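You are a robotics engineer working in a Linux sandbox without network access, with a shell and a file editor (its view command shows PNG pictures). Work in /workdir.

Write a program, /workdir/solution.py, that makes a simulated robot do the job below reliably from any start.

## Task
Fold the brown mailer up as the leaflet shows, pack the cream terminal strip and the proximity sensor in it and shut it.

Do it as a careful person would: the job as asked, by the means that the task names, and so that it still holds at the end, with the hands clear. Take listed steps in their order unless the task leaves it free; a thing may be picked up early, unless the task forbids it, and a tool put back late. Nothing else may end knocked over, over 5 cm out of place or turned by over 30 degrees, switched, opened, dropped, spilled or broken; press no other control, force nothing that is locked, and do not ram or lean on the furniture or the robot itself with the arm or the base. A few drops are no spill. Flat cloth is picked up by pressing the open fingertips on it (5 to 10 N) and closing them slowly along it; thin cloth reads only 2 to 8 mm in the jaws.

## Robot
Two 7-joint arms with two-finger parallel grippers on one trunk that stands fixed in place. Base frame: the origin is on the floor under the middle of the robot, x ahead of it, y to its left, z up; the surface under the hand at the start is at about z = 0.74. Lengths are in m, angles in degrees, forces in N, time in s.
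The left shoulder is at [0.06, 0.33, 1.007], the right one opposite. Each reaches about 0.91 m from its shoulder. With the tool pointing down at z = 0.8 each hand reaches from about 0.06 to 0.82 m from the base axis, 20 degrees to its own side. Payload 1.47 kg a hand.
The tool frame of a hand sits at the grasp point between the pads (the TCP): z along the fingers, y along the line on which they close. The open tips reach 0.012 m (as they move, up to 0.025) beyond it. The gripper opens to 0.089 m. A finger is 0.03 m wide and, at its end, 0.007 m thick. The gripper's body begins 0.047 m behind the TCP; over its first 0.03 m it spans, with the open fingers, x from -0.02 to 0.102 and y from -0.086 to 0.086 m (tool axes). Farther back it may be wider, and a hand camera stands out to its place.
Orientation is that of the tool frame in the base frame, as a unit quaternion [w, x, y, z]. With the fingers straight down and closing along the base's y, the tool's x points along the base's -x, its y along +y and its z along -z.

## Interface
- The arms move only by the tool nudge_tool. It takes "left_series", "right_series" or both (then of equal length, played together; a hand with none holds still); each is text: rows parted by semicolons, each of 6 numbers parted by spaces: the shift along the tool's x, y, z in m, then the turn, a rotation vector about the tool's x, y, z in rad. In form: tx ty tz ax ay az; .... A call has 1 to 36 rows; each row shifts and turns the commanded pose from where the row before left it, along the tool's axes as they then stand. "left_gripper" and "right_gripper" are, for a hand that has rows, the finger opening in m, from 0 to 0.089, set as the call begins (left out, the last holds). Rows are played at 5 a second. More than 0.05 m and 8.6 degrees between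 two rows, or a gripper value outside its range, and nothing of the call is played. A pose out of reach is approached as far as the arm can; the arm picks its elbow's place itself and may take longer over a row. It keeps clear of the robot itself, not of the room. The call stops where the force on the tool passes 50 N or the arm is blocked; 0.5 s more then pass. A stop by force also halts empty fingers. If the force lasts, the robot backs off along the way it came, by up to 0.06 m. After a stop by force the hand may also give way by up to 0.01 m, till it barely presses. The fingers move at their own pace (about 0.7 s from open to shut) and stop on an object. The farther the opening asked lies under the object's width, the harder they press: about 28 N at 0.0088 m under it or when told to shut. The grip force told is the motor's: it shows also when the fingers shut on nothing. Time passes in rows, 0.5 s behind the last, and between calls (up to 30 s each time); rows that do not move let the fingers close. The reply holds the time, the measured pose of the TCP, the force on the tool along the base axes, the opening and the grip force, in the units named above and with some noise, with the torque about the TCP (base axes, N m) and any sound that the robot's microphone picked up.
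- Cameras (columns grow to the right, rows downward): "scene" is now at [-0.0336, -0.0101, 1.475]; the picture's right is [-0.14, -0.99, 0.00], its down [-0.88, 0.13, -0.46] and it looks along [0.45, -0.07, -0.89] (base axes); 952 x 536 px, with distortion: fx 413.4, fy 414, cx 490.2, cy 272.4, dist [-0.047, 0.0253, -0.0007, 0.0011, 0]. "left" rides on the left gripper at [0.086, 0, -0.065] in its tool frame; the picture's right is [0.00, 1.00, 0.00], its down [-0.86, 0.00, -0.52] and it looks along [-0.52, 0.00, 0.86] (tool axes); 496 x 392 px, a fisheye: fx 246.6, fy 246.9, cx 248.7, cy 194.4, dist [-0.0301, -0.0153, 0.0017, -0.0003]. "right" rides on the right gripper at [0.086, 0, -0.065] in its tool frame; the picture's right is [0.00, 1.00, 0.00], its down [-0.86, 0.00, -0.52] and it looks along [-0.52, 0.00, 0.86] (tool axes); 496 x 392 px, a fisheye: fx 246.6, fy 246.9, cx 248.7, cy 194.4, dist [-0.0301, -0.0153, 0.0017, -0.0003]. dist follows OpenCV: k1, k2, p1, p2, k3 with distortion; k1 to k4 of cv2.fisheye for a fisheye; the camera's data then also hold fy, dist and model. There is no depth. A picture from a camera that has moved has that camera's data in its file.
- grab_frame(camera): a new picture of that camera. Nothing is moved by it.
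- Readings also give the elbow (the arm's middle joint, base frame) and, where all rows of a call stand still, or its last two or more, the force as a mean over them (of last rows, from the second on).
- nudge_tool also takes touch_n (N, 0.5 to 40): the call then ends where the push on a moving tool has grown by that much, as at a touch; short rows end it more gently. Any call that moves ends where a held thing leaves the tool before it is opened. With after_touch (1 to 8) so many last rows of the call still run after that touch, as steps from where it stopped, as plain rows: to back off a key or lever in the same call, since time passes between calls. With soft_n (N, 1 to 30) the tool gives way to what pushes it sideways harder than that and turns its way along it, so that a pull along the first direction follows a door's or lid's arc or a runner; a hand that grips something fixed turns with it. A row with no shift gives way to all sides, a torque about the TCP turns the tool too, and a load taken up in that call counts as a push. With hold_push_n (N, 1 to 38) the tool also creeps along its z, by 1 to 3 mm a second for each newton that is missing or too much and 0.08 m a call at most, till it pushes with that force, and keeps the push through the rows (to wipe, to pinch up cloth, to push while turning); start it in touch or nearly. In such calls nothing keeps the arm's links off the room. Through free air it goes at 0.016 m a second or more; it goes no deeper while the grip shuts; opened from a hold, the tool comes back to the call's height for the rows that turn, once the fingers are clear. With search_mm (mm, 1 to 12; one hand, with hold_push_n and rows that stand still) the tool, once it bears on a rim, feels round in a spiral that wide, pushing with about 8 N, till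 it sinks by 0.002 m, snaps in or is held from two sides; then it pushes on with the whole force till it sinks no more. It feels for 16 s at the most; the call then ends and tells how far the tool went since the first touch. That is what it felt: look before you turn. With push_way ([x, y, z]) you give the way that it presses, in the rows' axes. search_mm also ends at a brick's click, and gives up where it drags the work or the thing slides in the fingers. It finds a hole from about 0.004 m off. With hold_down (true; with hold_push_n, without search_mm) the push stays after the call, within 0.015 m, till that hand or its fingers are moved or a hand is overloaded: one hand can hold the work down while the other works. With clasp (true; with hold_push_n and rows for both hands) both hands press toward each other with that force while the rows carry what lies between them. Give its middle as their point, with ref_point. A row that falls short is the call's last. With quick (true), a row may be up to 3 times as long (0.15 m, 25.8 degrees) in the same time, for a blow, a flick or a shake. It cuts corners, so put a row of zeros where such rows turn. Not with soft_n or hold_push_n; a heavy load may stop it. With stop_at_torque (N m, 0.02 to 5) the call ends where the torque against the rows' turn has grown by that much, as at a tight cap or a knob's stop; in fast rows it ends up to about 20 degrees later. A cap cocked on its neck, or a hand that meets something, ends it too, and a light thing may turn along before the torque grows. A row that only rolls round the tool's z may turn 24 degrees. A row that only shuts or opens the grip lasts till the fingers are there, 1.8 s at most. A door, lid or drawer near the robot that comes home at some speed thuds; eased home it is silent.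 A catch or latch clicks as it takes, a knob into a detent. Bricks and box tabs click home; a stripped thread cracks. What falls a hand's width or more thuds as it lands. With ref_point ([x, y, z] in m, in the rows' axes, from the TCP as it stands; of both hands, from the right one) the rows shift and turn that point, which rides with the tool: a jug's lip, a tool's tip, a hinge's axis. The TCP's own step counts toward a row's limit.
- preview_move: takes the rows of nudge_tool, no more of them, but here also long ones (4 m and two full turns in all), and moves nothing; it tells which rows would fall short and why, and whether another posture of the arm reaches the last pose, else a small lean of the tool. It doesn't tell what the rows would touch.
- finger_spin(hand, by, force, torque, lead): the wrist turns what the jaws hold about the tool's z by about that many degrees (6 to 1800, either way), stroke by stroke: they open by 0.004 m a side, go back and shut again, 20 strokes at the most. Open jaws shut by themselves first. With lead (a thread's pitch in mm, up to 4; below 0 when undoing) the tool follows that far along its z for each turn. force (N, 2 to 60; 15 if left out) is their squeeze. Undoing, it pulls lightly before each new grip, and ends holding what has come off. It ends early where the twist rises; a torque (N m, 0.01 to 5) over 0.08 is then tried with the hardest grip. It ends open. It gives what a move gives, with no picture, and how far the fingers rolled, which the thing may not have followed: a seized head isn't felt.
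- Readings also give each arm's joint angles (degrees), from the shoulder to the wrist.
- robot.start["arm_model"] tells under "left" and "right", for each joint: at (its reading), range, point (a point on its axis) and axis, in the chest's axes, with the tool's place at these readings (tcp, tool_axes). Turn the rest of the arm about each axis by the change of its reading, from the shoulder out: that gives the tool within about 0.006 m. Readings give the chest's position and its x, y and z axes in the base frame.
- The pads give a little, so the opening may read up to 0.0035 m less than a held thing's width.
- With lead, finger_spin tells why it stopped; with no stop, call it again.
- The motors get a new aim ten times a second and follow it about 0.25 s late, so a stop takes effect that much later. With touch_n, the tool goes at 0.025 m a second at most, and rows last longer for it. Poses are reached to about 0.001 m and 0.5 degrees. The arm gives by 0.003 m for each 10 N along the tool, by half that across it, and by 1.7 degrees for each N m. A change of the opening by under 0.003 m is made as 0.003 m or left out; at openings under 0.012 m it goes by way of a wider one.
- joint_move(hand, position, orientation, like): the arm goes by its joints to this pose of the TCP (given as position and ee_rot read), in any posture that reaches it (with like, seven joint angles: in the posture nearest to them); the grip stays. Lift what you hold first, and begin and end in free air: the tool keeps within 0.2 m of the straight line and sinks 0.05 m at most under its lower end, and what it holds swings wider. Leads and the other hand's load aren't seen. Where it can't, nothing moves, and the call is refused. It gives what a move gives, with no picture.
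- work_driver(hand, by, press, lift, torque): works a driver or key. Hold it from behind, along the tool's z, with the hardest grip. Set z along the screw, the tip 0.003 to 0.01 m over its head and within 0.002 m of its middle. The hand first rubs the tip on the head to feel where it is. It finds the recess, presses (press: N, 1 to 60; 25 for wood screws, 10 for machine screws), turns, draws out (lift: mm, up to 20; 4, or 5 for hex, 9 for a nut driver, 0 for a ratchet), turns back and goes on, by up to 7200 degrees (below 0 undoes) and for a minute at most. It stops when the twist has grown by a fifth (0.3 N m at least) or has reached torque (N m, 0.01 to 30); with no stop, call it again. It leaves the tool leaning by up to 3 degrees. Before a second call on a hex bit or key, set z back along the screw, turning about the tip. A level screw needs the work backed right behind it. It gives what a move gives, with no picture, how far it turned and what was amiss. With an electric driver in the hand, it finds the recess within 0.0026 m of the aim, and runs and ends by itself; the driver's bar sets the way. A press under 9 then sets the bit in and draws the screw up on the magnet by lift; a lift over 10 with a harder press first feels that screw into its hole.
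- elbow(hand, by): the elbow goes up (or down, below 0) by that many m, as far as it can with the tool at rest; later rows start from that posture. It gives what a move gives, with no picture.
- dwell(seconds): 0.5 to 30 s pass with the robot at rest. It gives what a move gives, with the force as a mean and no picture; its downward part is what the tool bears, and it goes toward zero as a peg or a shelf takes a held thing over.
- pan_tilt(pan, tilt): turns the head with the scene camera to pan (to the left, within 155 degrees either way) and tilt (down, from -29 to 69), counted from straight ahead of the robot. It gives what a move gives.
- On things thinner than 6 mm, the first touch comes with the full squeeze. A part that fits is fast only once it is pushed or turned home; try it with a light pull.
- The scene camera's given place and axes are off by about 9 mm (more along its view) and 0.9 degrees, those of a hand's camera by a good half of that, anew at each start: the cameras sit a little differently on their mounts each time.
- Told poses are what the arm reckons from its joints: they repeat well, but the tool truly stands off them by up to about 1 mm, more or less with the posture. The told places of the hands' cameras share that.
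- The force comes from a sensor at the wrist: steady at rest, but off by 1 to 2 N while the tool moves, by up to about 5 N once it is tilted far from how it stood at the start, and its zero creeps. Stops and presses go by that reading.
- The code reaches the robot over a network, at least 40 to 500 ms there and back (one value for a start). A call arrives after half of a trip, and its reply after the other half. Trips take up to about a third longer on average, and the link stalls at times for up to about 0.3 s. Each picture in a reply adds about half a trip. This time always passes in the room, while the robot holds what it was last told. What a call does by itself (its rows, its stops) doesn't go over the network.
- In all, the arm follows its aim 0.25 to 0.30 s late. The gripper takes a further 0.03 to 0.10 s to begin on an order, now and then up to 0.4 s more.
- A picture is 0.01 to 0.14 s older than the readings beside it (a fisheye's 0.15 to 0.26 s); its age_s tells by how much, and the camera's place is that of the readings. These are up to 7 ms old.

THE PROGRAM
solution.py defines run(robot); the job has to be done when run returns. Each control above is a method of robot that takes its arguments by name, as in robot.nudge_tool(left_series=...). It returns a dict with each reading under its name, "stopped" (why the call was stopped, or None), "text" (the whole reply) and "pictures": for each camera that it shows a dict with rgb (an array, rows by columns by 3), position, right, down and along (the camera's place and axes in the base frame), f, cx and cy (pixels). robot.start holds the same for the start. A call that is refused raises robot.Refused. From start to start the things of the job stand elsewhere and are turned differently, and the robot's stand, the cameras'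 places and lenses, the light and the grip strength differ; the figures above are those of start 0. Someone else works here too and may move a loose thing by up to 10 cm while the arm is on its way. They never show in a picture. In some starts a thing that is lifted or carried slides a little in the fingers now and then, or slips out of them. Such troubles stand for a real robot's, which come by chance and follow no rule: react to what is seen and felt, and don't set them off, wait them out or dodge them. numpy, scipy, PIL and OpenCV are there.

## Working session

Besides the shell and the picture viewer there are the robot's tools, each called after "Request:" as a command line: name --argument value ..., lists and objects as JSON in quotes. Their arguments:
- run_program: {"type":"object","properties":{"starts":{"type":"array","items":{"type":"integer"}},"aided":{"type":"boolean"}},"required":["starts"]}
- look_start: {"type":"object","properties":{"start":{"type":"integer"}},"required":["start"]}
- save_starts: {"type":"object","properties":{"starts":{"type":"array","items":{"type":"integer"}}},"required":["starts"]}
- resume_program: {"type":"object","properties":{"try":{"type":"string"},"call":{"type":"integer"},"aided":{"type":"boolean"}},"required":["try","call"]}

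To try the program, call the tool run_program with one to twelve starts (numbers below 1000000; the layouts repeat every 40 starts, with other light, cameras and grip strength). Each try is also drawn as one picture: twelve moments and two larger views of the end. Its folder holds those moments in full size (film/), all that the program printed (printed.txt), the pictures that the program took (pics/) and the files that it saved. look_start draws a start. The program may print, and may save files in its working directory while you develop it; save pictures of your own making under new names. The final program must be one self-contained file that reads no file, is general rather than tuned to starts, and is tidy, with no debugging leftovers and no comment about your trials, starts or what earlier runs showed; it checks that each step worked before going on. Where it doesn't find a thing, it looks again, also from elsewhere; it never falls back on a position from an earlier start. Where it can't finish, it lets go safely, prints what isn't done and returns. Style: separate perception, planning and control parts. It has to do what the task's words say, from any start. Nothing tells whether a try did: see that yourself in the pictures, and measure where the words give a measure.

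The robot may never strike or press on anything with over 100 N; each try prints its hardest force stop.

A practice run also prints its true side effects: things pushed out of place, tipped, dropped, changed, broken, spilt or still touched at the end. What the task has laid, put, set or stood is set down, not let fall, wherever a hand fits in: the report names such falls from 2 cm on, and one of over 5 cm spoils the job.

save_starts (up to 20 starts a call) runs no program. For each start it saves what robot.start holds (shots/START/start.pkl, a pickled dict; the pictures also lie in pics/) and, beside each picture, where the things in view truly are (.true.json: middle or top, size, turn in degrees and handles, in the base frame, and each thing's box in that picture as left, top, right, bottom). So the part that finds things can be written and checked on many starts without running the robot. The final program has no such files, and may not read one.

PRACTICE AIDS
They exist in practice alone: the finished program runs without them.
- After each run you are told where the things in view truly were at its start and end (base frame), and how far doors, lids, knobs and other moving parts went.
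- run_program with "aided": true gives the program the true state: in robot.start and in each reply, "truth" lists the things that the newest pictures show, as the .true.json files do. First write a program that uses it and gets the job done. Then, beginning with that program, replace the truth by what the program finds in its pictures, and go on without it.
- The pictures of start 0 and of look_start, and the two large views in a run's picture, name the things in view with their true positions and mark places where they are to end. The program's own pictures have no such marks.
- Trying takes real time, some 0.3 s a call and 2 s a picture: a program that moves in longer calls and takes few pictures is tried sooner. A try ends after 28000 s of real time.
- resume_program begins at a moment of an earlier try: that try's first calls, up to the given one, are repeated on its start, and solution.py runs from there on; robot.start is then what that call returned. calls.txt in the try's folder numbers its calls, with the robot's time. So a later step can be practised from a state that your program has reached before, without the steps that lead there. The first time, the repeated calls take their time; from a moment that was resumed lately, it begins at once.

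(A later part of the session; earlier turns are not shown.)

```bash
cd /workdir; cat src/c_perception.py
```

```text
# ======================================================================================
# Perception
# ======================================================================================

CARD_TINT, TABLE_TINT = 0.18, 0.065
MOUNT_ERROR = {"scene": (6.0, 0.6), "left": (3.5, 0.35), "right": (3.5, 0.35)}


class View:
    """One picture with the camera that took it. Its tint is zero for the blue table and grows toward brown."""

    def __init__(self, camera, picture):
        self.camera = camera
        self.lens = {key: picture[key] for key in ("f", "fy", "cx", "cy", "dist", "model")}
        self.told = pose_of(1000 * np.asarray(picture["position"]),
                            np.column_stack([picture["right"], picture["down"], picture["along"]]))
        self.rgb = cv2.GaussianBlur(np.asarray(picture["rgb"], np.float32), (0, 0), 0.7)
        self.warmth = self.rgb[..., 0] - self.rgb[..., 2]
        self.tint = self.warmth / (self.rgb.sum(axis=2) + 12)

    def table(self):
        """Where the picture shows the table, in the light or in the shade."""
        blue, light = self.tint < TABLE_TINT, self.rgb[..., 2]
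        return blue & (light > 0.45 * np.median(light[blue])) if blue.any() else blue

    def place(self, mount):
        """The camera's pose once the error of its mount (shift, turn) is put right."""
        return self.told @ pose_of(mount[:3], Rotation.from_rotvec(np.radians(mount[3:6])).as_matrix())

    def project(self, points, mount):
        """Pixels of points; those outside the lens's field go far off the picture."""
        pose, k = self.place(mount), self.lens["dist"]
        x, y, z = np.moveaxis((points - pose[:3, 3]) @ pose[:3, :3], -1, 0)
        radius = np.hypot(x, y) + 1e-9
        angle = np.arctan2(radius, z)
        if self.lens["model"] == "fisheye":
            a2 = np.minimum(angle, 1.4) ** 2
            scale = angle * (1 + a2 * (k[0] + a2 * (k[1] + a2 * (k[2] + a2 * k[3])))) / radius
            u, v = x * scale, y * scale
        else:
            a, b = np.array([x, y]) * np.tan(np.minimum(angle, 1.1)) / radius
            r2 = a * a + b * b
            scale = 1 + r2 * (k[0] + r2 * (k[1] + r2 * k[4]))
            u = a * scale + 2 * k[2] * a * b + k[3] * (r2 + 2 * a * a)
            v = b * scale + k[2] * (r2 + 2 * b * b) + 2 * k[3] * a * b
        return np.stack([u * self.lens["f"] + self.lens["cx"], v * self.lens["fy"] + self.lens["cy"]], axis=-1)


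def sample(image, pixels):
    """An image's values at a two-dimensional array of pixels, zero off the image."""
    return cv2.remap(image, pixels.astype(np.float32), None, cv2.INTER_LINEAR)


@dataclass(frozen=True)
class Plan:
    """A level grid over the table, to see pictures from above."""
    x: float
    y: float
    rows: int
    columns: int
    cell: float

    @classmethod
    def around(cls, point, reach, cell):
        count = 2 * int(reach / cell) + 1
        return cls(point[0] - count // 2 * cell, point[1] - count // 2 * cell, count, count, cell)

    def points(self, height):
        rows, columns = np.mgrid[:self.rows, :self.columns]
        return np.dstack([*self.place(rows, columns), np.full(rows.shape, TABLE_Z + height)])

    def place(self, row, column):
        return self.x + row * self.cell, self.y + column * self.cell

    def pixels(self, points):
        return ((np.asarray(points)[..., :2] - (self.x, self.y)) / self.cell)[..., ::-1]


WORKSPACE = Plan(0, -760, 270, 380, 4.0)
WITHIN_REACH = Plan(130, -720, 280, 576, 2.5)


def fill(shape, loops, zoom=1):
    mask = np.zeros((shape[0] * zoom, shape[1] * zoom), np.uint8)
    for loop in loops:
        cv2.fillPoly(mask, [np.round(16 * (zoom * (loop + 0.5) - 0.5)).astype(np.int32)], 1, shift=4)
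    return mask


def disc(radius):
    return cv2.getStructuringElement(cv2.MORPH_ELLIPSE, (2 * radius + 1,) * 2)


def match_part(image, plan, part, looks):
    """Where a part's looks best fit an image on a plan: the score (1 at best), x, y and the yaw."""
    half = int(round((part.length / 2 + 14) / plan.cell))
    x, y = np.mgrid[-half:half + 1, -half:half + 1] * plan.cell

    def match(yaw):
        c, s = cos_sin(yaw)
        along, across = c * x + s * y, abs(c * y - s * x)
        template = sum(value * ((first <= along) & (along < last) & (across < width / 2)) for first, last, width, value in looks)
        template = cv2.GaussianBlur(template.astype(np.float32), (0, 0), 1.5 / plan.cell)
        near = ((abs(along) < part.length / 2 + 12) & (across < part.width / 2 + 12)).astype(np.float32)
        template = (template - template[near > 0].mean()) * near
        sums, squares, products = (cv2.filter2D(values, -1, kernel)[half:-half, half:-half]
                                   for values, kernel in ((image, near), (image ** 2, near), (image, template)))
        _, score, _, (column, row) = cv2.minMaxLoc(2 * products / (squares - sums ** 2 / near.sum() + (template ** 2).sum()))
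        return score, *plan.place(row + half, column + half), yaw

    rough = max(match(yaw) for yaw in range(0, 360, 10))[3]
    return max(match(yaw) for yaw in rough + np.arange(-7.5, 8, 1.5))


@dataclass(frozen=True)
class Table:
    """The table's near edge, its two ends, and points on the low and the tall things that lie on it."""
    edge: float
    ends: tuple
    low: np.ndarray
    tall: np.ndarray


class Sight:
    """Finds things against the table, and learns from the mailer's outline how the cameras sit."""

    def __init__(self):
        self.mounts = {camera: np.zeros(7) for camera in MOUNT_ERROR}
        self.casts = {}

    def view(self, camera, picture):
        """A camera's first picture has to show some of the table: it tells that camera's colour cast."""
        view = View(camera, picture)
        if camera not in self.casts:
            light = view.rgb.sum(axis=2)
            self.casts[camera] = np.percentile(cv2.blur(view.tint, (5, 5))[light > 0.6 * np.median(light)], 3)
        view.tint -= self.casts[camera]
        return view

    def from_above(self, view, image, plan=WORKSPACE, height=CARD):
        return sample(image, view.project(plan.points(height), self.mounts[view.camera]))

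    def shadow(self, view, mailer, plan):
        """The part of the table that the mailer hides from a camera."""
        eye = view.place(self.mounts[view.camera])[:3, 3]
        loops = [eye + (rim - eye) * (eye[2] - TABLE_Z) / np.maximum(eye[2] - rim[:, 2:], 20) for rim in mailer.rims((0,))]
        return fill((plan.rows, plan.columns), [plan.pixels(loop) for loop in loops])

    def search(self, view, mailer, turns):
        """The mailer's rough place anywhere on the table, folded as given and turned by one of these angles."""
        half, cell = 110, WORKSPACE.cell
        evidence = self.from_above(view, (view.tint > CARD_TINT).astype(np.float32) - view.table())
        evidence = cv2.copyMakeBorder(evidence, half, half, half, half, cv2.BORDER_CONSTANT)
        patch = Plan.around((mailer.x, mailer.y), half * cell, cell)
        found = []
        for yaw in mailer.yaw + np.asarray(turns):
            inside = self.shadow(view, replace(mailer, yaw=yaw), patch)
            template = (2.0 * inside - cv2.dilate(inside, disc(5))).astype(np.float32)
            _, score, _, (column, row) = cv2.minMaxLoc(cv2.matchTemplate(evidence, template, cv2.TM_CCORR))
            found.append((score / abs(template).sum(), *WORKSPACE.place(row, column), yaw))
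        return Mailer(*max(found)[1:], mailer.folds)

    def agreement(self, view, mailer):
        """Of what is seen along the mailer's outline, the share that is card inside and table outside."""
        inside = fill(view.tint.shape, [view.project(rim, self.mounts[view.camera]) for rim in mailer.rims()])
        inside = cv2.morphologyEx(inside, cv2.MORPH_CLOSE, disc(2))
        inner = cv2.erode(inside, disc(2)) > cv2.erode(inside, disc(5))
        outer = cv2.dilate(inside, disc(5)) > cv2.dilate(inside, disc(2))
        card, table = view.tint > CARD_TINT, view.table()
        right, wrong = card[inner].sum() + table[outer].sum(), table[inner].sum() + card[outer].sum()
        return right / max(right + wrong, 0.3 * (inner.sum() + outer.sum()), 1)

    def bare_table(self, view):
        """Two masks over the workspace: where the bare table is seen, and the table's whole top."""
        light = self.from_above(view, view.rgb[..., 2], height=0)
        bare = (self.from_above(view, view.tint, height=0) < TABLE_TINT) & (light > 0)
        lit = (bare & (light > 0.7 * np.median(light[bare]))).astype(np.uint8)
        _, labels, stats, _ = cv2.connectedComponentsWithStats(cv2.morphologyEx(lit, cv2.MORPH_OPEN, disc(6)))
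        areas = stats[1:, cv2.CC_STAT_AREA]
        if not len(areas):
            raise Failed("the table is not in sight")
        large = np.isin(labels, 1 + np.flatnonzero(areas > areas.max() / 8))
        return bare, fill(bare.shape, [cv2.convexHull(cv2.findNonZero(large.astype(np.uint8)))[:, 0]])

    def survey_table(self, view, mailer):
        bare, top = self.bare_table(view)
        things = (cv2.erode(top, disc(3)) > bare) & ~cv2.dilate(self.shadow(view, mailer, WORKSPACE), disc(3)).astype(bool)
        things = cv2.morphologyEx(things.astype(np.uint8), cv2.MORPH_OPEN, np.ones((2, 2)))
        _, labels, stats, _ = cv2.connectedComponentsWithStats(things)
        tall = stats[labels, cv2.CC_STAT_AREA] * WORKSPACE.cell ** 2 > 5000
        x, y = WORKSPACE.place(*np.nonzero(top))
        return Table(x[abs(y - mailer.y) < 150].min(), (y.min(), y.max()),
                     *(np.column_stack(WORKSPACE.place(*np.nonzero(things & kind))) for kind in (~tall, tall)))

    def part_on_table(self, view, part, mailer, plan):
        """The pose of a part's foot on the table, told by its tints, or None."""
        tint = self.from_above(view, np.minimum(view.tint, 0.45), plan, part.height / 2)
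        tint[cv2.dilate(self.shadow(view, mailer, plan), disc(int(10 / plan.cell))) > 0] = 0
        score, x, y, yaw = match_part(tint, plan, part, part.looks)
        return pose_of((x, y, TABLE_Z), rz(yaw)) if score > 0.78 else None

    def part_in_mailer(self, view, part, mailer, packed):
        """The pose of a part's foot on the mailer's floor, or None. There, in the shade, its grain tells it."""
        plan = Plan.around((mailer.x, mailer.y), 110, 1.0)
        light = np.log(self.from_above(view, view.rgb.sum(axis=2), plan, CARD + part.height / 2) + 12)
        grain = abs(cv2.GaussianBlur(light, (0, 0), 1) - cv2.GaussianBlur(light, (0, 0), 4))
        free = within(plan.points(0), mailer.frame, HALF_DEPTH - 5, WING_Y - 5)
        for other, foot in packed.items():
            free &= ~within(plan.points(0), mailer.frame @ foot, other.length / 2 + 5, other.width / 2 + 5)
        grain = cv2.GaussianBlur(np.minimum(grain, 0.06) * free, (0, 0), 3)
        score, x, y, yaw = match_part(grain, plan, part, [(-part.length / 2, part.length / 2, part.width, 0.04)])
        return pose_of((x, y, TABLE_Z + CARD), rz(yaw)) if score > 0.3 else None

    def match_outline(self, view, mailer, reach):
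        """Pairs points of the mailer's outline with the nearest step from card to table in a picture.

        Gives the points' numbers, the pixels found and the outward normals there.
        """
        loops = [view.project(rim, self.mounts[view.camera]) for rim in mailer.rims()]
        zoom = 3
        mask = cv2.morphologyEx(fill(view.tint.shape, loops, zoom), cv2.MORPH_CLOSE, disc(2 * zoom)).astype(np.float32)
        pixels = np.vstack(loops)
        along = np.vstack([np.roll(loop, -1, axis=0) - np.roll(loop, 1, axis=0) for loop in loops])
        normals = along[:, ::-1] * (1, -1) / (np.linalg.norm(along, axis=1, keepdims=True) + 1e-9)

        def beside(offsets):
            return pixels[:, None] + normals[:, None] * np.asarray(offsets)[:, None]

        covered = sample(mask, zoom * (beside([-4, -2, -0.6, 0.6, 2, 4]) + 0.5) - 0.5) > 0.5
        outward = covered[:, 1:3].all(axis=1) & ~covered[:, 3:].any(axis=1)
        inward = covered[:, 3:5].all(axis=1) & ~covered[:, :3].any(axis=1)
        in_picture = ((pixels > 4) & (pixels < np.array(view.tint.shape[::-1]) - 5)).all(axis=1)
        normals[inward] *= -1
        numbers = np.flatnonzero((outward | inward) & in_picture)
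        pixels, normals = pixels[numbers], normals[numbers]
        if not len(numbers):
            return numbers, pixels, normals

        offsets = np.arange(-reach - 3, reach + 3.1, 0.5)
        tint, warmth = sample(view.tint, beside(offsets)), sample(view.warmth, beside(offsets))
        before, after = slice(0, -11), slice(11, None)
        middle = (warmth[:, before] + warmth[:, after]) / 2
        first, second = warmth[:, 5:-6] - middle, warmth[:, 6:-5] - middle
        steps = (tint[:, before] > CARD_TINT) & (tint[:, after] < TABLE_TINT) & (first >= 0) & (second < 0)
        places = offsets[5:-6] + 0.5 * first / np.maximum(first - second, 1e-6)
        nearest = np.where(steps, abs(places), np.inf).argmin(axis=1)
        rows = np.arange(len(numbers))
        found = steps[rows, nearest]
        hits = pixels + normals * places[rows, nearest][:, None]
        return numbers[found], hits[found], normals[found]

    def fit(self, views, mailer, slack=10.0, creases=(), calibrate=False, reaches=(16, 8, 4, 2)):
        """Fits the mailer's place, the named creases and, if asked, the cameras' mounts to pictures."""
        cameras = sorted({view.camera for view in views}) if calibrate else []
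        prior = np.r_[mailer.x, mailer.y, mailer.yaw, [mailer.folds.get(name, 0) for name in creases], np.zeros(7 * len(cameras))]
        spread = np.concatenate([[slack, slack, slack / 2], np.full(len(creases), 10.0)]
                                + [np.r_[np.repeat(MOUNT_ERROR[camera], 3), 0.5] for camera in cameras])

        def unpack(values):
            mounts = dict(zip(cameras, values[3 + len(creases):].reshape(-1, 7)))
            return Mailer(*values[:3], {**mailer.folds, **dict(zip(creases, values[3:]))}), {**self.mounts, **mounts}

        def misses(values, matches):
            guess, mounts = unpack(values)
            points = np.vstack(guess.rims())
            return [((view.project(points[numbers], mounts[view.camera]) - hits) * normals).sum(axis=1) + mounts[view.camera][6]
                    for view, (numbers, hits, normals) in zip(views, matches)]

        values = prior.copy()
        for reach in reaches:
            matches = [self.match_outline(view, unpack(values)[0], reach) for view in views]
            for _ in range(3):
                weights = 0.5 / np.sqrt(1 + (np.concatenate(misses(values, matches)) / (reach / 4)) ** 2)
                values = least_squares(lambda v: np.r_[weights * np.concatenate(misses(v, matches)), (v - prior) / spread],
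                                       values, method="lm", x_scale=spread, max_nfev=2 * len(values) + 4).x
            self.mounts = unpack(values)[1]
        return unpack(values)[0]
```

```bash
cd /workdir; cat src/d_ways.py src/e_postures.py
```

```text
# ======================================================================================
# Planning: the ways of the tool, in the mailer's frame
#
# A way is a dict of legs, each a list of poses, in the order in which they are travelled.
# ======================================================================================

NEAR, OUTWARD, FAR, INWARD = 0, -90, 180, 90
NEAR_JAW = np.array([-1, 0, 0])
FINGER_END = np.array([(x, y, z) for x in (-15, 15) for y, z in ((0, 0), (4, 0), (7, -4))], float)
BACK_CREASE = np.array([HALF_DEPTH, 0, CARD / 2])
UPRIGHT = {"front": 90, "back": 90}
OVERBEND = 144
FULL_OPENING = 88.0


def aim(side, camera, lean=0.0, pitch=0.0):
    """Fingers down with the camera on the named side; the wrist leans outward and pitches toward the lid."""
    return rx(-side * lean) @ ry(pitch) @ rz(side * camera) @ np.diag([-1.0, 1.0, -1.0])


def finger_length(opening):
    """How far the fingertips, which swing on links, reach beyond the TCP."""
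    return 24.5 + np.sqrt(55 ** 2 - (opening / 2 - 9) ** 2) - np.sqrt(55 ** 2 - 9 ** 2)


def tips_at(point, rotation, opening=0.0, jaw=(0, 0, 0)):
    """The pose with the middle between the fingertips at a point, or else the tip that lies toward jaw."""
    offset = (0, np.sign(rotation[:, 1] @ jaw) * opening / 2, finger_length(opening))
    return pose_of(np.asarray(point) - rotation @ offset, rotation)


def pushing(panel, spot, folds, rotation, opening=0.0):
    """The pose in which the shut fingers, or the near one of the open, touch a spot on a panel's outside."""
    pose = panel_poses(folds)[panel]
    signs = [np.sign(rotation[:, 1] @ NEAR_JAW)] if opening else [-1, 1]
    corners = np.vstack([FINGER_END * (1, sign, 1) for sign in signs])
    sunk = (corners @ rotation.T @ pose[:3, 2]).max()
    return tips_at(apply(pose, (*spot, -sunk)), rotation, opening, NEAR_JAW)


def pinching(panel, spot, folds, rotation):
    """The pose that pinches a spot; the rotation is the tool's for the panel standing upright."""
    pose = panel_poses(folds)[panel]
    return tips_at(apply(pose, (*spot, CARD / 2)), pose[:3, :3] @ ry(90 * np.sign(spot[0])) @ rotation)


def ways_to_survey(side):
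    """Three places from which a hand's camera sees the blank from different sides."""
    return [{f"view {camera}": [tips_at((0, side * 50, 240), aim(side, camera, 12), FULL_OPENING)] for camera in (25, 110, 195)}]


def way_to_press(point, rotation):
    """Down with shut fingers on a point."""
    pose = tips_at(point, rotation)
    pose = shifted(pose, (0, 0, abs(rotation[2, :2]) @ (15, 4)))
    return {"approach": [shifted(pose, (0, 0, 60)), shifted(pose, (0, 0, 12))], "touch": [shifted(pose, (0, 0, -6))],
            "leave": [shifted(pose, (0, 0, 60))]}


def ways_to_hold_back_wall(side):
    return [way_to_press((98, side * 8, CARD), aim(side, FAR, lean, pitch)) for pitch, lean in ((16, 25), (10, 25), (6, 35))]


def ways_to_hold_outer_wall(side):
    return [way_to_press((0, side * 143, CARD), aim(side, OUTWARD, 30))]


def ways_to_hold_wall_top(side):
    return [way_to_press((-32, side * 87.5, SIDE_HEIGHT), aim(side, FAR, 45))]


LIFT_OPENING, SCOOP_OPENING = 40, 70
LIFT_ANGLES = (0, 10, 24, 38, 52)
LIFT_RETURN, RAISED = 36, 88
DRAWN_BACK = (-25, 0, 0)


def front_edge(tilt):
    """The middle of the front wall's free edge when the floor is tilted up about the back crease."""
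    return apply(about(BACK_CREASE, ry(tilt)), (-FRONT_EDGE, 0, CARD / 2))


def front_pinch(side, camera, tilt, wall, lean=15):
    """The pinch on the front wall, which stands at the angle wall while the floor is tilted."""
    pose = pinching("front", (-HALF_DEPTH - 31, side * 27), {"front": wall - tilt}, aim(side, camera, lean))
    return about(BACK_CREASE, ry(tilt)) @ pose


def way_to_drag(side, camera, goal):
    """Drags the mailer by its upright front wall to the pose goal and overbends that wall there."""
    def pinch(wall):
        return goal @ front_pinch(side, camera, 0, wall)

    laid = shifted(front_pinch(side, camera, 0, RAISED), DRAWN_BACK)
    return {"drag": [shifted(pose, (0, 0, 3)) for pose in (laid, pinch(RAISED))] + [pinch(RAISED)],
            "bend": [pinch(wall) for wall in span(RAISED, OVERBEND, 4)],
            "ease": [pinch(wall) for wall in span(OVERBEND, 87, 4)],
            "leave": [shifted(pinch(87), (-4, 0, 60))]}


def ways_to_lift(side, goal):
    """Lifts the front edge by friction, gets a pad behind it, pinches the wall and rocks the floor down."""
    def way(camera):
        def pad(x, z):
            return tips_at((x, side * 27, z), aim(side, camera, pitch=-5), LIFT_OPENING, NEAR_JAW)

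        def rub(tilt):
            return shifted(pad(-FRONT_EDGE, 0.3), front_edge(tilt) - front_edge(0))

        def scoop(tilt):
            rotation = aim(side, camera, pitch=-15)
            point = front_edge(tilt) + (-2, side * 27, 0) + (12 + tilt / 4.5) * rotation[:, 2]
            return tips_at(point, rotation, SCOOP_OPENING, NEAR_JAW)

        legs = {"approach": [pad(-108, 60), pad(-108, 12)], "touch": [pad(-108, -3)],
                "seat": [pad(-108, 8), pad(-125, 8), pad(-125, 0.3), pad(-FRONT_EDGE - 1, 0.3)]}
        for low, high in zip(LIFT_ANGLES, LIFT_ANGLES[1:]):
            legs[f"lift {high}"] = [rub(tilt) for tilt in np.linspace(low, high, 11)[1:]]
        behind = shifted(scoop(10), (-14, 0, 0))
        return {**legs,
                "lower": [rub(tilt) for tilt in span(LIFT_ANGLES[-1], LIFT_RETURN, 2)],
                "free": [shifted(rub(LIFT_RETURN), (-45, 0, 5))],
                "scoop": [shifted(behind, (0, 0, 80)), behind] + [scoop(tilt) for tilt in span(7, 74, 3)],
                "pinch": [front_pinch(side, camera, RAISED, RAISED, 0)],
                "rock": [front_pinch(side, camera, tilt, RAISED, (RAISED - tilt) * 15 / (RAISED - 45)) for tilt in span(RAISED, 45, 3)],
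                "lay": [shifted(front_pinch(side, camera, tilt, RAISED), DRAWN_BACK) for tilt in range(45, -1, -3)],
                **way_to_drag(side, camera, goal)}

    return [way(OUTWARD), way(INWARD)]


def ways_to_bend_back_wall(side, rest):
    """Hooks behind the tuck's edge, brings the lid upright, slides down behind it and overbends the wall."""
    def way(camera, lean, swing):
        def hook(angle):
            edge = BACK_CREASE + ry(-angle) @ (TUCK_EDGE - HALF_DEPTH, side * 35, 0)
            rotation = ry(max(0, angle - 70) / 2) @ rz(side * swing * np.clip((85 - angle) / 40, 0, 1)) @ aim(side, camera, lean)
            return tips_at(edge + (8 + abs(rotation[0, :2]) @ (15, 5), 0, -26), rotation)

        def push(angle, radius, pitch):
            return pushing("back", (HALF_DEPTH + radius, side * 10), {"back": angle}, ry(pitch) @ aim(side, camera, lean))

        first = hook(rest - 7)
        return {"approach": [shifted(first, (-40, side * 140, 70)), shifted(first, (0, side * 110, 15)), first],
                "raise": [hook(angle) for angle in span(rest - 7, 100, 3)] + [push(105, 180, 15), push(106, 52, 15)],
                "bend": [push(angle, 52, 15 - (angle - 106) / 2) for angle in span(106, OVERBEND, 3)],
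                "ease": [push(angle, 52, 15 - (angle - 106) / 2) for angle in span(OVERBEND, 106, 4)]
                + [push(106, 190, 15)] + [shifted(hook(angle), (0, 0, -8)) for angle in span(106, 70, 4)],
                "leave": [shifted(hook(70), (5, 0, 60))]}

    return [way(camera, lean, swing) for lean, swing in ((20, 0), (35, 22)) for camera in (OUTWARD, INWARD)]


def ways_to_pinch_front(side, wall):
    def pinch(angle, radius):
        return pinching("front", (-HALF_DEPTH - radius, side * 27), {"front": angle}, aim(side, OUTWARD, 20))

    return [{"approach": [pinch(wall, 110), pinch(wall, 30)], "set": [pinch(89.5, 29.5)], "leave": [pinch(87, 110)]}]


def ways_to_pinch_tuck(side, wall):
    """Straddles the tuck's edge, draws the leaning lid upright and pinches the tuck."""
    def straddle(angle, radius, pitch=0):
        point = BACK_CREASE + ry(-angle) @ (radius, side * 40, 0)
        return tips_at(point, aim(side, OUTWARD, 20, pitch))

    over = shifted(straddle(wall, 200, -5), (5, 0, 0))
    return [{"approach": [shifted(over, (0, 0, 55)), over] + [straddle(angle, 195) for angle in span(wall, 89, 3)],
             "set": [straddle(92, 193, -2)], "leave": [straddle(88, 262)]}]


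def ways_to_fold_ears(side, folds):
    def way(camera):
        legs = {}
        for wall, end in (("back", 1), ("front", -1)):
            ear = f"{NAME[side]} {wall} ear"
            swing = (15 if end > 0 else 0) if camera == NEAR else (0 if end > 0 else -12)
            rotation = rz(side * swing) @ aim(side, camera, 55)

            def push(angle):
                return pushing(ear, (end * (HALF_DEPTH + 26), side * (EAR_Y + 30)), {**folds, ear: angle}, rotation)

            outside = (0, side * 55, 22)
            legs[f"bend {wall}"] = [shifted(push(-20), outside)] + [push(angle) for angle in span(-26, 148, 6)]
            legs[f"ease {wall}"] = [push(angle) for angle in span(148, 70, 8)] + [shifted(push(70), outside)]
        return legs

    return [way(NEAR), way(FAR)]


def rolled(side, pose, angle):
    """A hand's pose once it has tipped the mailer, about the crease on its own side, by an angle."""
    return shifted(about(np.array([0, side * 95.0, CARD / 2]), rx(-side * angle)) @ pose, (0, 0, min(angle / 4, 1.5)))


TIPPED = 13
ROLL_IN = ((60, 41, 52, 18), (55, 44, 46, 15), (49, 48, 40, 12), (42, 54, 33, 9), (35, 61, 27.5, 6),
           (29, 67, 24, 3), (23, 72.5, 23.5, 0), (17, 78.5, 24.5, 0), (4, 87.8, 26.5, 0))


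def ways_to_roll_in(side):
    """Raises a side wall from below, rolls its inner wall in between the jaws and presses it home."""
    def way(camera, x, pitch):
        def tip(y, z, lean, opening=0):
            rotation = aim(side, camera, lean, pitch)
            return tips_at((x, side * y, z), rotation, opening, (0, -side, 0))

        def top(z):
            return shifted(tip(89.8, z, 0), (-x - 15, 0, -15 * cos_sin(pitch)[1]))

        return {"approach": [tip(255, 100, 55), tip(255, 48, 55)],
                "under": [tip(196, 44, 55), tip(192, 52, 55)],
                "raise": [tip(172, 77, 55), tip(140, 98, 50)],
                "over": [tip(y, z, lean, 60) for y, z, lean in ((142, 98, 50), (97, 110, 42), (68, 104, 34), (50, 88, 27), (42, 68, 20))],
                "roll": [tip(y, z, lean, opening) for opening, y, z, lean in ROLL_IN],
                "clear": [tip(89.8, 88, 0), top(80)], "press": [top(58)], "leave": [top(110)]}

    return [way(NEAR, -5, -10), way(FAR, -20, -20)]


def ways_to_scan(side):
    """Two places from which a hand's camera sees the table beside the mailer."""
    return [{f"view {y}": [tips_at((0, side * y, 270), aim(side, OUTWARD), FULL_OPENING)] for y in (330, 200)}]


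PICK_OPENING = 58


def ways_to_pack(side, part, foot):
    """Takes a part that lies at the pose foot, by either end foremost, and lays it on its side of the floor."""
    def way(end):
        grasp = tips_at((0, 0, 5.5), aim(side, NEAR, pitch=-12), part.width)
        take = foot @ pose_of((part.grip_at, 0, 0), rz(90 - 90 * end)) @ grasp
        lay = shifted(grasp, (4 + end * part.grip_at, part.side * 23, CARD))
        beside = shifted(lay, (-15, side * max(230, min(side * foot[1, 3], 300)) - lay[1, 3], 84))
        return {"hover": [shifted(take, (0, 0, 115))], "take": [shifted(take, (0, 0, 30)), take],
                "lift": [shifted(take, (0, 0, 87))], "carry": [beside, shifted(lay, (-6, 0, 84))],
                "lower": [shifted(lay, (-3, 0, 45)), shifted(lay, (0, 0, 14))], "touch": [shifted(lay, (0, 0, -5))],
                "leave": [shifted(lay, (-3, 0, 40)), shifted(lay, (-15, 0, 110))],
                "inspect": [tips_at(point, aim(side, NEAR, pitch=-12)) for point in ((-15, 0, 255), (95, 0, 255))]}

    def camera_clear(way):
        x, y, _ = apply(way["take"][-1], (95, 0, -70))
        return abs(x - HALF_DEPTH) > 50 or abs(y) > 175

    ways = [way(1), way(-1)]
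    return [way for way in ways if camera_clear(way)] or ways


WING_OPENING = 56
WING_SQUEEZE = ((36, 50), (20, 52), (3, 55))


def ways_to_fold_wing(side):
    """Sweeps a wing round with the near finger and squeezes it against the lid."""
    rotation, wing = aim(side, INWARD, 78), f"{NAME[side]} wing"

    def push(angle):
        return pushing(wing, (178, side * (WING_Y + 40)), {**UPRIGHT, wing: angle}, rotation, WING_OPENING)

    def jaws(x, y, opening):
        return tips_at((x, side * y, 123 + (y - 48) / 5), rotation, opening)

    return [{"bend": [shifted(push(-20), (0, side * 45, 10))] + [push(angle) for angle in span(-25, 135, 5)],
             "squeeze": [jaws(x, 48, opening) for opening, x in WING_SQUEEZE],
             "leave": [jaws(50, 50, 24), jaws(50, 110, 24), jaws(55, 160, 24)]}]


def ways_to_fold_tuck(side, folds):
    def pinch(angle, y=50, lying=UPRIGHT):
        return pinching("tuck", (TUCK_CREASE + 44, side * y), {**lying, "tuck": angle}, aim(side, OUTWARD, 86))

    return [{"approach": [pinch(0, 130, folds), pinch(0, 50, folds)], "set": [shifted(pinch(0), (0, 0, -1))],
             "bend": [pinch(angle) for angle in span(0, 122, 4)],
             "ease": [pinch(angle) for angle in span(122, 74, 4)], "leave": [pinch(74, 140)]}]


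STRADDLE_OPENING, TUCKED_IN = 50, 69


def ways_to_lower_lid(side):
    """Straddles the corner of lid and tuck, bends the tuck in and lowers the lid till the tuck is inside."""
    def way(lean):
        def push(lid, tuck, pitch, radius=43):
            rotation = ry(pitch) @ aim(side, OUTWARD, lean)
            return pushing("tuck", (TUCK_CREASE + radius, side * 25), {**UPRIGHT, "lid": lid, "tuck": tuck},
                           rotation, STRADDLE_OPENING)

        last = push(TUCKED_IN, 114, 25 - 0.9 * TUCKED_IN, 38)
        return {"approach": [shifted(push(0, 55, 10), (0, 0, 50)), push(0, 55, 10)],
                "bend": [push(0, tuck, 10 + 0.6 * max(0, tuck - 90)) for tuck in span(55, 114, 4)],
                "lower": [push(lid, 114, 25 - 0.9 * lid, 43 - max(0, lid - 64)) for lid in span(0, TUCKED_IN, 2.5)],
                "free": [shifted(last, (-8, 0, 4))], "leave": [shifted(last, (-48, side * 20, 75))]}

    return [way(0), way(15)]


def way_to_press_lid(side):
    def push(lid):
        rotation = ry(90 - lid) @ aim(side, FAR, 30)
        return pushing("lid", (TUCK_CREASE - 15, side * 50), {**UPRIGHT, "lid": lid}, rotation)

    return {"approach": [tips_at((-32, side * 115, 105), aim(side, FAR, 45)),
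                         tips_at((-30, side * 110, 135), aim(side, FAR, 30)), push(54)],
            "touch": [push(72)], "press": [push(lid) for lid in span(72, 90, 2)], "leave": [shifted(push(90), (0, 0, 50))]}


# ======================================================================================
# Planning: where to work, and the postures of the arms
# ======================================================================================

def choose_work_place(table, mailer):
    """A place for the mailer in easy reach, with room for its flaps, for the hands and for the drag there."""
    def area_within(points, frame, boxes):
        return np.any([within(points, frame, *box) for box in boxes], axis=0).sum() * WORKSPACE.cell ** 2

    def cost(place):
        drag = [blend(mailer.frame, place.frame, share) for share in (0.25, 0.5, 0.75)]
        swept = sum(area_within(table.low, frame, [(64, 232), (100, 146)]) for frame in drag)
        crowded = area_within(table.low, place.frame, [(75, 245), (135, 190)]) + area_within(table.tall, place.frame, [(215, 170), (110, 330)])
        cramped = area_within(table.tall, place.frame, [(245, 200), (110, 470)])
        awkward = ((place.x - 475) / 35) ** 2 + (place.y / 90) ** 2 + (place.yaw / 6) ** 2
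        return awkward + swept / 200 + crowded / 100 + cramped / 3000

    first = max(410, table.edge + HALF_DEPTH + 22)
    return min((Mailer(x, y, yaw) for x in first + np.arange(0, 110, 12) for y in range(-180, 181, 15) for yaw in (-6, 0, 6)), key=cost)


ARM_RADII = np.array([60, 60, 62, 55, 50, 50, 55, 48, 45, 50, 42, 28])
HEAD_POST = (-70.0, 0.0, 40.0)


class Arm:
    """An arm's kinematics, for many postures at once."""

    def __init__(self, start, side):
        model = start["arm_model"][NAME[side]]
        chest = pose_of(1000 * np.array(start["chest position"]), np.array(start["chest axes"]).T)
        axes = np.array(model["axis"]) @ chest[:3, :3].T
        self.zero, self.limits = np.array(model["at"]), np.array(model["range"])
        self.points = apply(chest, 1000 * np.array(model["point"]))
        self.axes = axes / np.linalg.norm(axes, axis=1, keepdims=True)
        self.tool = chest @ pose_of(1000 * np.array(model["tcp"]), Rotation.from_matrix(np.array(model["tool_axes"]).T).as_matrix())

    def chain(self, joints):
        """The tool's position and rotation, and the point and axis of each joint."""
        rotation, shift, points, axes = np.tile(np.eye(3), (len(joints), 1, 1)), 0, [], []
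        for point, axis, change in zip(self.points, self.axes, np.radians(joints - self.zero).T):
            points.append(rotation @ point + shift)
            axes.append(rotation @ axis)
            rotation = rotation @ Rotation.from_rotvec(np.outer(change, axis)).as_matrix()
            shift = points[-1] - rotation @ point
        return rotation @ self.tool[:3, 3] + shift, rotation @ self.tool[:3, :3], np.stack(points, 1), np.stack(axes, 1)

    def solve(self, joints, pose, rounds):
        """Moves postures to a pose by the least turn of the joints, as the robot does; also gives their miss."""
        for left in range(rounds, -1, -1):
            position, rotation, points, axes = self.chain(joints)
            miss = np.c_[pose[:3, 3] - position, 300 * rotvec(pose[:3, :3] @ rotation.transpose(0, 2, 1))]
            if not left:
                return joints, np.linalg.norm(miss, axis=1)
            effect = np.concatenate([np.cross(axes, position[:, None] - points), 300 * axes], axis=2)
            change = np.degrees(effect @ np.linalg.solve(effect.transpose(0, 2, 1) @ effect + 20 * np.eye(6), miss[..., None]))[..., 0]
            change /= np.maximum(1, abs(change).max(axis=1, keepdims=True) / 20)
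            joints = np.clip(joints + change, *self.limits.T)

    def postures(self, pose):
        """A spread of the postures that reach a pose."""
        seeds = [(shoulder, 20, twist, 100, forearm, 70, roll) for shoulder in range(-90, 91, 30)
                 for twist in (-70, -25, 25, 70) for forearm in (-60, 60) for roll in (-110, 0, 110)]
        joints, miss = self.solve(np.array(seeds, float), pose, 25)
        joints = joints[miss < 1]
        return joints[np.unique(np.round(joints / 25), axis=0, return_index=True)[1]]

    def balls(self, joints):
        """The middles of the balls, of ARM_RADII, that stand for the arm from the upper arm to the camera."""
        position, rotation, points, axes = self.chain(joints)
        shoulder, upper, elbow, wrist = points[:, 0], points[:, 2], points[:, 3], points[:, 4]
        fore = wrist + axes[:, 4] * ((elbow - wrist) * axes[:, 4]).sum(axis=1, keepdims=True)
        hand = [position + rotation @ spot for spot in ((0, 0, -247), (0, 0, -175), (0, 0, -100), (0, 0, -35), (88, 0, -82))]
        return np.stack([(shoulder + upper) / 2, upper, elbow, 0.8 * fore + 0.2 * wrist, 0.55 * fore + 0.45 * wrist,
                         0.3 * fore + 0.7 * wrist, wrist, *hand], axis=1)


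@dataclass(frozen=True)
class Option:
    """A way, with the pose and the posture at home from which to set out on it."""
    cost: float
    way: dict
    home: np.ndarray
    joints: np.ndarray


class Planner:
    """Chooses among ways, and the posture in which to begin one, by following them through in thought."""

    def __init__(self, start):
        self.arms = {side: Arm(start, side) for side in NAME}
        self.room, self.middle = (-650.0, 650.0), 0.0
        posts = [((*arm.points[0, :2], 68.0), TABLE_Z + 290) for arm in self.arms.values()] + [(HEAD_POST, TABLE_Z + 760)]
        self.body = np.array([(x, y, z, radius) for (x, y, radius), top in posts for z in np.arange(TABLE_Z, top, 55)])

    def home(self, side, rotation):
        """The hand's pose out at its own side, where the arm can change its posture freely."""
        y = np.clip(side * max(300, side * self.middle + 390), self.room[0] + 240, self.room[1] - 240)
        return pose_of((*((410, y) + 120 * rotation[:2, 2]), TABLE_Z + 320), rotation)

    def strain(self, side, joints, other):
        """How near postures come to the joints' limits, the robot itself, the table and its ends."""
        arm = self.arms[side]
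        balls = arm.balls(joints)
        others = np.c_[self.arms[-side].balls(other[None])[0], ARM_RADII]

        def clearance(things, first):
            distance = np.linalg.norm(balls[:, first:, None] - things[:, :3], axis=3)
            return (distance - ARM_RADII[first:, None] - things[:, 3]).min(axis=(1, 2))

        low, high = self.room
        inside = (np.minimum(balls[..., 1] - low, high - balls[..., 1]) - ARM_RADII).min(axis=1)
        height = (balls[:, :7, 2] - ARM_RADII[:7]).min(axis=1) - TABLE_Z
        margin = np.minimum(joints - arm.limits[:, 0], arm.limits[:, 1] - joints).min(axis=1)
        wants = np.c_[(50 - clearance(self.body, 2)) / 25, (30 - clearance(others, 0)) / 15, (40 - inside) / 20,
                      (150 - height) / 50, (20 - margin) / 8, (45 - joints[:, 3]) / 15, (25 - joints[:, 5]) / 15]
        return (np.maximum(wants, 0) ** 2).sum(axis=1)

    def swing(self, side, start, joints, other):
        """The cost of going by the joints from start to each of several postures."""
        shares = np.linspace(0, 1, 11)[:, None, None]
        between = (start + shares * (joints - start)).reshape(-1, 7)
        track = self.arms[side].chain(between)[0].reshape(len(shares), -1, 3)
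        detour = track - (track[0] + shares * (track[-1] - track[0]))
        wants = np.maximum([(np.linalg.norm(detour, axis=2) - 90) / 40, (-detour[..., 2] - 20) / 15], 0)
        strain = self.strain(side, between, other).reshape(len(shares), -1)
        return ((wants ** 2).sum(axis=0) + strain)[1:].max(axis=0) + np.linalg.norm(joints - start, axis=1) / 1000

    def follow(self, side, joints, poses, other):
        """The cost, for each of several postures at the first pose, of going on through the others; their ends."""
        worst, travel = np.zeros(len(joints)), np.zeros(len(joints))
        for pose in densify(poses[0], poses[1:], 40, 10):
            moved, miss = self.arms[side].solve(joints, pose, 3)
            travel += np.linalg.norm(moved - joints, axis=1)
            joints = moved
            worst = np.maximum(worst, self.strain(side, joints, other) + 2 * miss)
        return worst + travel / 600, joints

    def options(self, side, ways, frame, start, others):
        """The options for going one of the ways from the posture start, best first; earlier ways are liked better.

        others tells how the other arm stands, from which leg on; None names the way out from home.
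        """
        found = []
        for number, way in enumerate(ways):
            poses = [frame @ pose for leg in way.values() for pose in leg]
            home = self.home(side, poses[0][:3, :3])
            postures = joints = self.arms[side].postures(home)
            if not len(postures):
                continue
            other, stretch = others[None], [home]
            costs = self.swing(side, start, postures, other) + number / 2
            for name, leg in way.items():
                if name in others:
                    cost, joints = self.follow(side, joints, stretch, other)
                    costs, other, stretch = costs + cost, others[name], stretch[-1:]
                stretch += [frame @ pose for pose in leg]
            cost, joints = self.follow(side, joints, stretch + [self.home(side, poses[-1][:3, :3])], other)
            costs += cost + self.swing(side, joints, postures, other) / 2
            found += [Option(cost, way, home, posture) for cost, posture in zip(costs, postures)]
        return sorted(found, key=lambda option: option.cost)

    def posture_at(self, side, option, frame, leg, other):
        """The posture that an option has come to at the end of its first leg or so."""
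        poses = [option.home] + [frame @ pose for pose in option.way[leg]]
        return self.follow(side, option.joints[None], poses, other)[1][0]
```

```bash
cd /workdir; cat src/f_control.py
```

```text
# ======================================================================================
# Control
# ======================================================================================

ROWS_A_CALL = 36


class Rig:
    """Turns poses into the robot's calls and keeps its latest readings."""

    def __init__(self, robot):
        self.robot, self.readings, self.clicks = robot, robot.start, 0
        self.aims = {side: self.pose(side) for side in NAME}

    def read(self, side, name):
        return np.array(self.readings[f"{NAME[side]}_{name}"])

    def pose(self, side):
        w, x, y, z = self.read(side, "ee_rot")
        return pose_of(1000 * self.read(side, "position"), Rotation.from_quat([x, y, z, w]).as_matrix())

    def opening(self, side):
        return 1000 * float(self.read(side, "opening"))

    def force(self, side):
        return self.read(side, "wrist_force")

    def joints(self, side):
        return self.read(side, "joint angles")

    def call(self, control, **arguments):
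        """Runs one of the robot's controls and gives why it stopped, or None."""
        try:
            self.readings = getattr(self.robot, control)(**arguments)
        except self.robot.Refused as refusal:
            raise Failed(f"the robot refused {control}: {refusal}") from refusal
        self.clicks += sum(line.count("click") for line in self.readings["text"].splitlines() if line.startswith("heard"))
        return self.readings["stopped"]

    def picture(self, camera):
        return self.robot.grab_frame(camera=camera)["pictures"][camera]

    def wait(self, seconds):
        self.call("dwell", seconds=seconds)

    def settle(self, side):
        """Reckons further rows from where the tool is measured to be."""
        self.aims[side] = self.pose(side)

    def play(self, side, poses, grip=None, **options):
        """Plays one row for each pose and gives why the hand stopped, or None."""
        if grip is not None:
            options[f"{NAME[side]}_gripper"] = grip / 1000
        for first in range(0, len(poses), ROWS_A_CALL):
            part = poses[first:first + ROWS_A_CALL]
            steps = [np.linalg.solve(before, after) for before, after in zip([self.aims[side]] + part, part)]
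            rows = [" ".join(f"{value:.6f}" for value in (*step[:3, 3] / 1000, *rotvec(step[:3, :3]))) for step in steps]
            stopped = self.call("nudge_tool", **{f"{NAME[side]}_series": "; ".join(rows)}, **options)
            self.aims[side] = part[-1]
            if "out of reach" in self.readings["text"]:
                stopped = stopped or (gap(self.pose(side), part[-1])[0] > 10 and "the pose is out of reach")
                self.settle(side)
            if stopped:
                self.settle(side)
                return stopped
        return None

    def move(self, side, poses, grip=None, step=20.0, turn_step=6.0):
        """Goes through poses. A flap that leaves the open jaws is no reason to stop."""
        way = densify(self.aims[side], poses, step, turn_step)
        for _ in range(3):
            stopped = self.play(side, way, grip)
            if not stopped:
                return
            if "left the tool" not in stopped:
                break
            nearest = int(np.argmin([sum(gap(self.aims[side], pose)) for pose in way]))
            way = densify(self.aims[side], way[nearest:], step + 1, turn_step + 1)
        raise Failed(f"the {NAME[side]} hand was held up: {stopped}")

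    def grip(self, side, opening):
        self.play(side, [self.aims[side]] * 2, opening)

    def touch(self, side, poses, force, step=2.5):
        """Goes gently through poses till the push has grown by force; tells whether it did."""
        return bool(self.play(side, densify(self.aims[side], poses, step, 3), touch_n=force))

    def push(self, side, poses, force, way, **options):
        """Plays rows while the tool keeps up a push along a way given in the base frame."""
        along = self.aims[side][:3, :3].T @ way / np.linalg.norm(way)
        return self.play(side, poses, hold_push_n=float(force), push_way=along.tolist(), **options)

    def press_down(self, side, force):
        """Keeps pressing down where the tool is, while the other hand works."""
        self.push(side, [self.aims[side]] * 5, force, (0, 0, -1), hold_down=True)
        self.settle(side)

    def swing(self, side, pose, joints):
        """Goes to a pose by the joints, into the posture nearest to the one given."""
        x, y, z, w = Rotation.from_matrix(pose[:3, :3]).as_quat().tolist()
        stopped = self.call("joint_move", hand=NAME[side], position=(pose[:3, 3] / 1000).tolist(),
                            orientation=[w, x, y, z], like=joints.tolist())
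        self.settle(side)
        if stopped:
            raise Failed(f"the {NAME[side]} arm was held up: {stopped}")


class Trip:
    """A hand on a way, which is laid out in a frame."""

    def __init__(self, rig, side, way, frame):
        self.rig, self.side, self.way, self.frame = rig, side, way, frame

    def poses(self, *legs):
        return [self.frame @ pose for leg in legs for pose in self.way[leg]]

    def go(self, *legs, **options):
        self.rig.move(self.side, self.poses(*legs), **options)

    def grip(self, opening):
        """Sets the jaws and gives the opening that they come to."""
        self.rig.grip(self.side, opening)
        return self.rig.opening(self.side)

    def touch(self, leg, force):
        """Feels along a leg; gives how far above its end the touch came, or None."""
        poses = self.poses(leg)
        if self.rig.touch(self.side, poses, force):
            return self.rig.pose(self.side)[2, 3] - poses[-1][2, 3]
        return None
```

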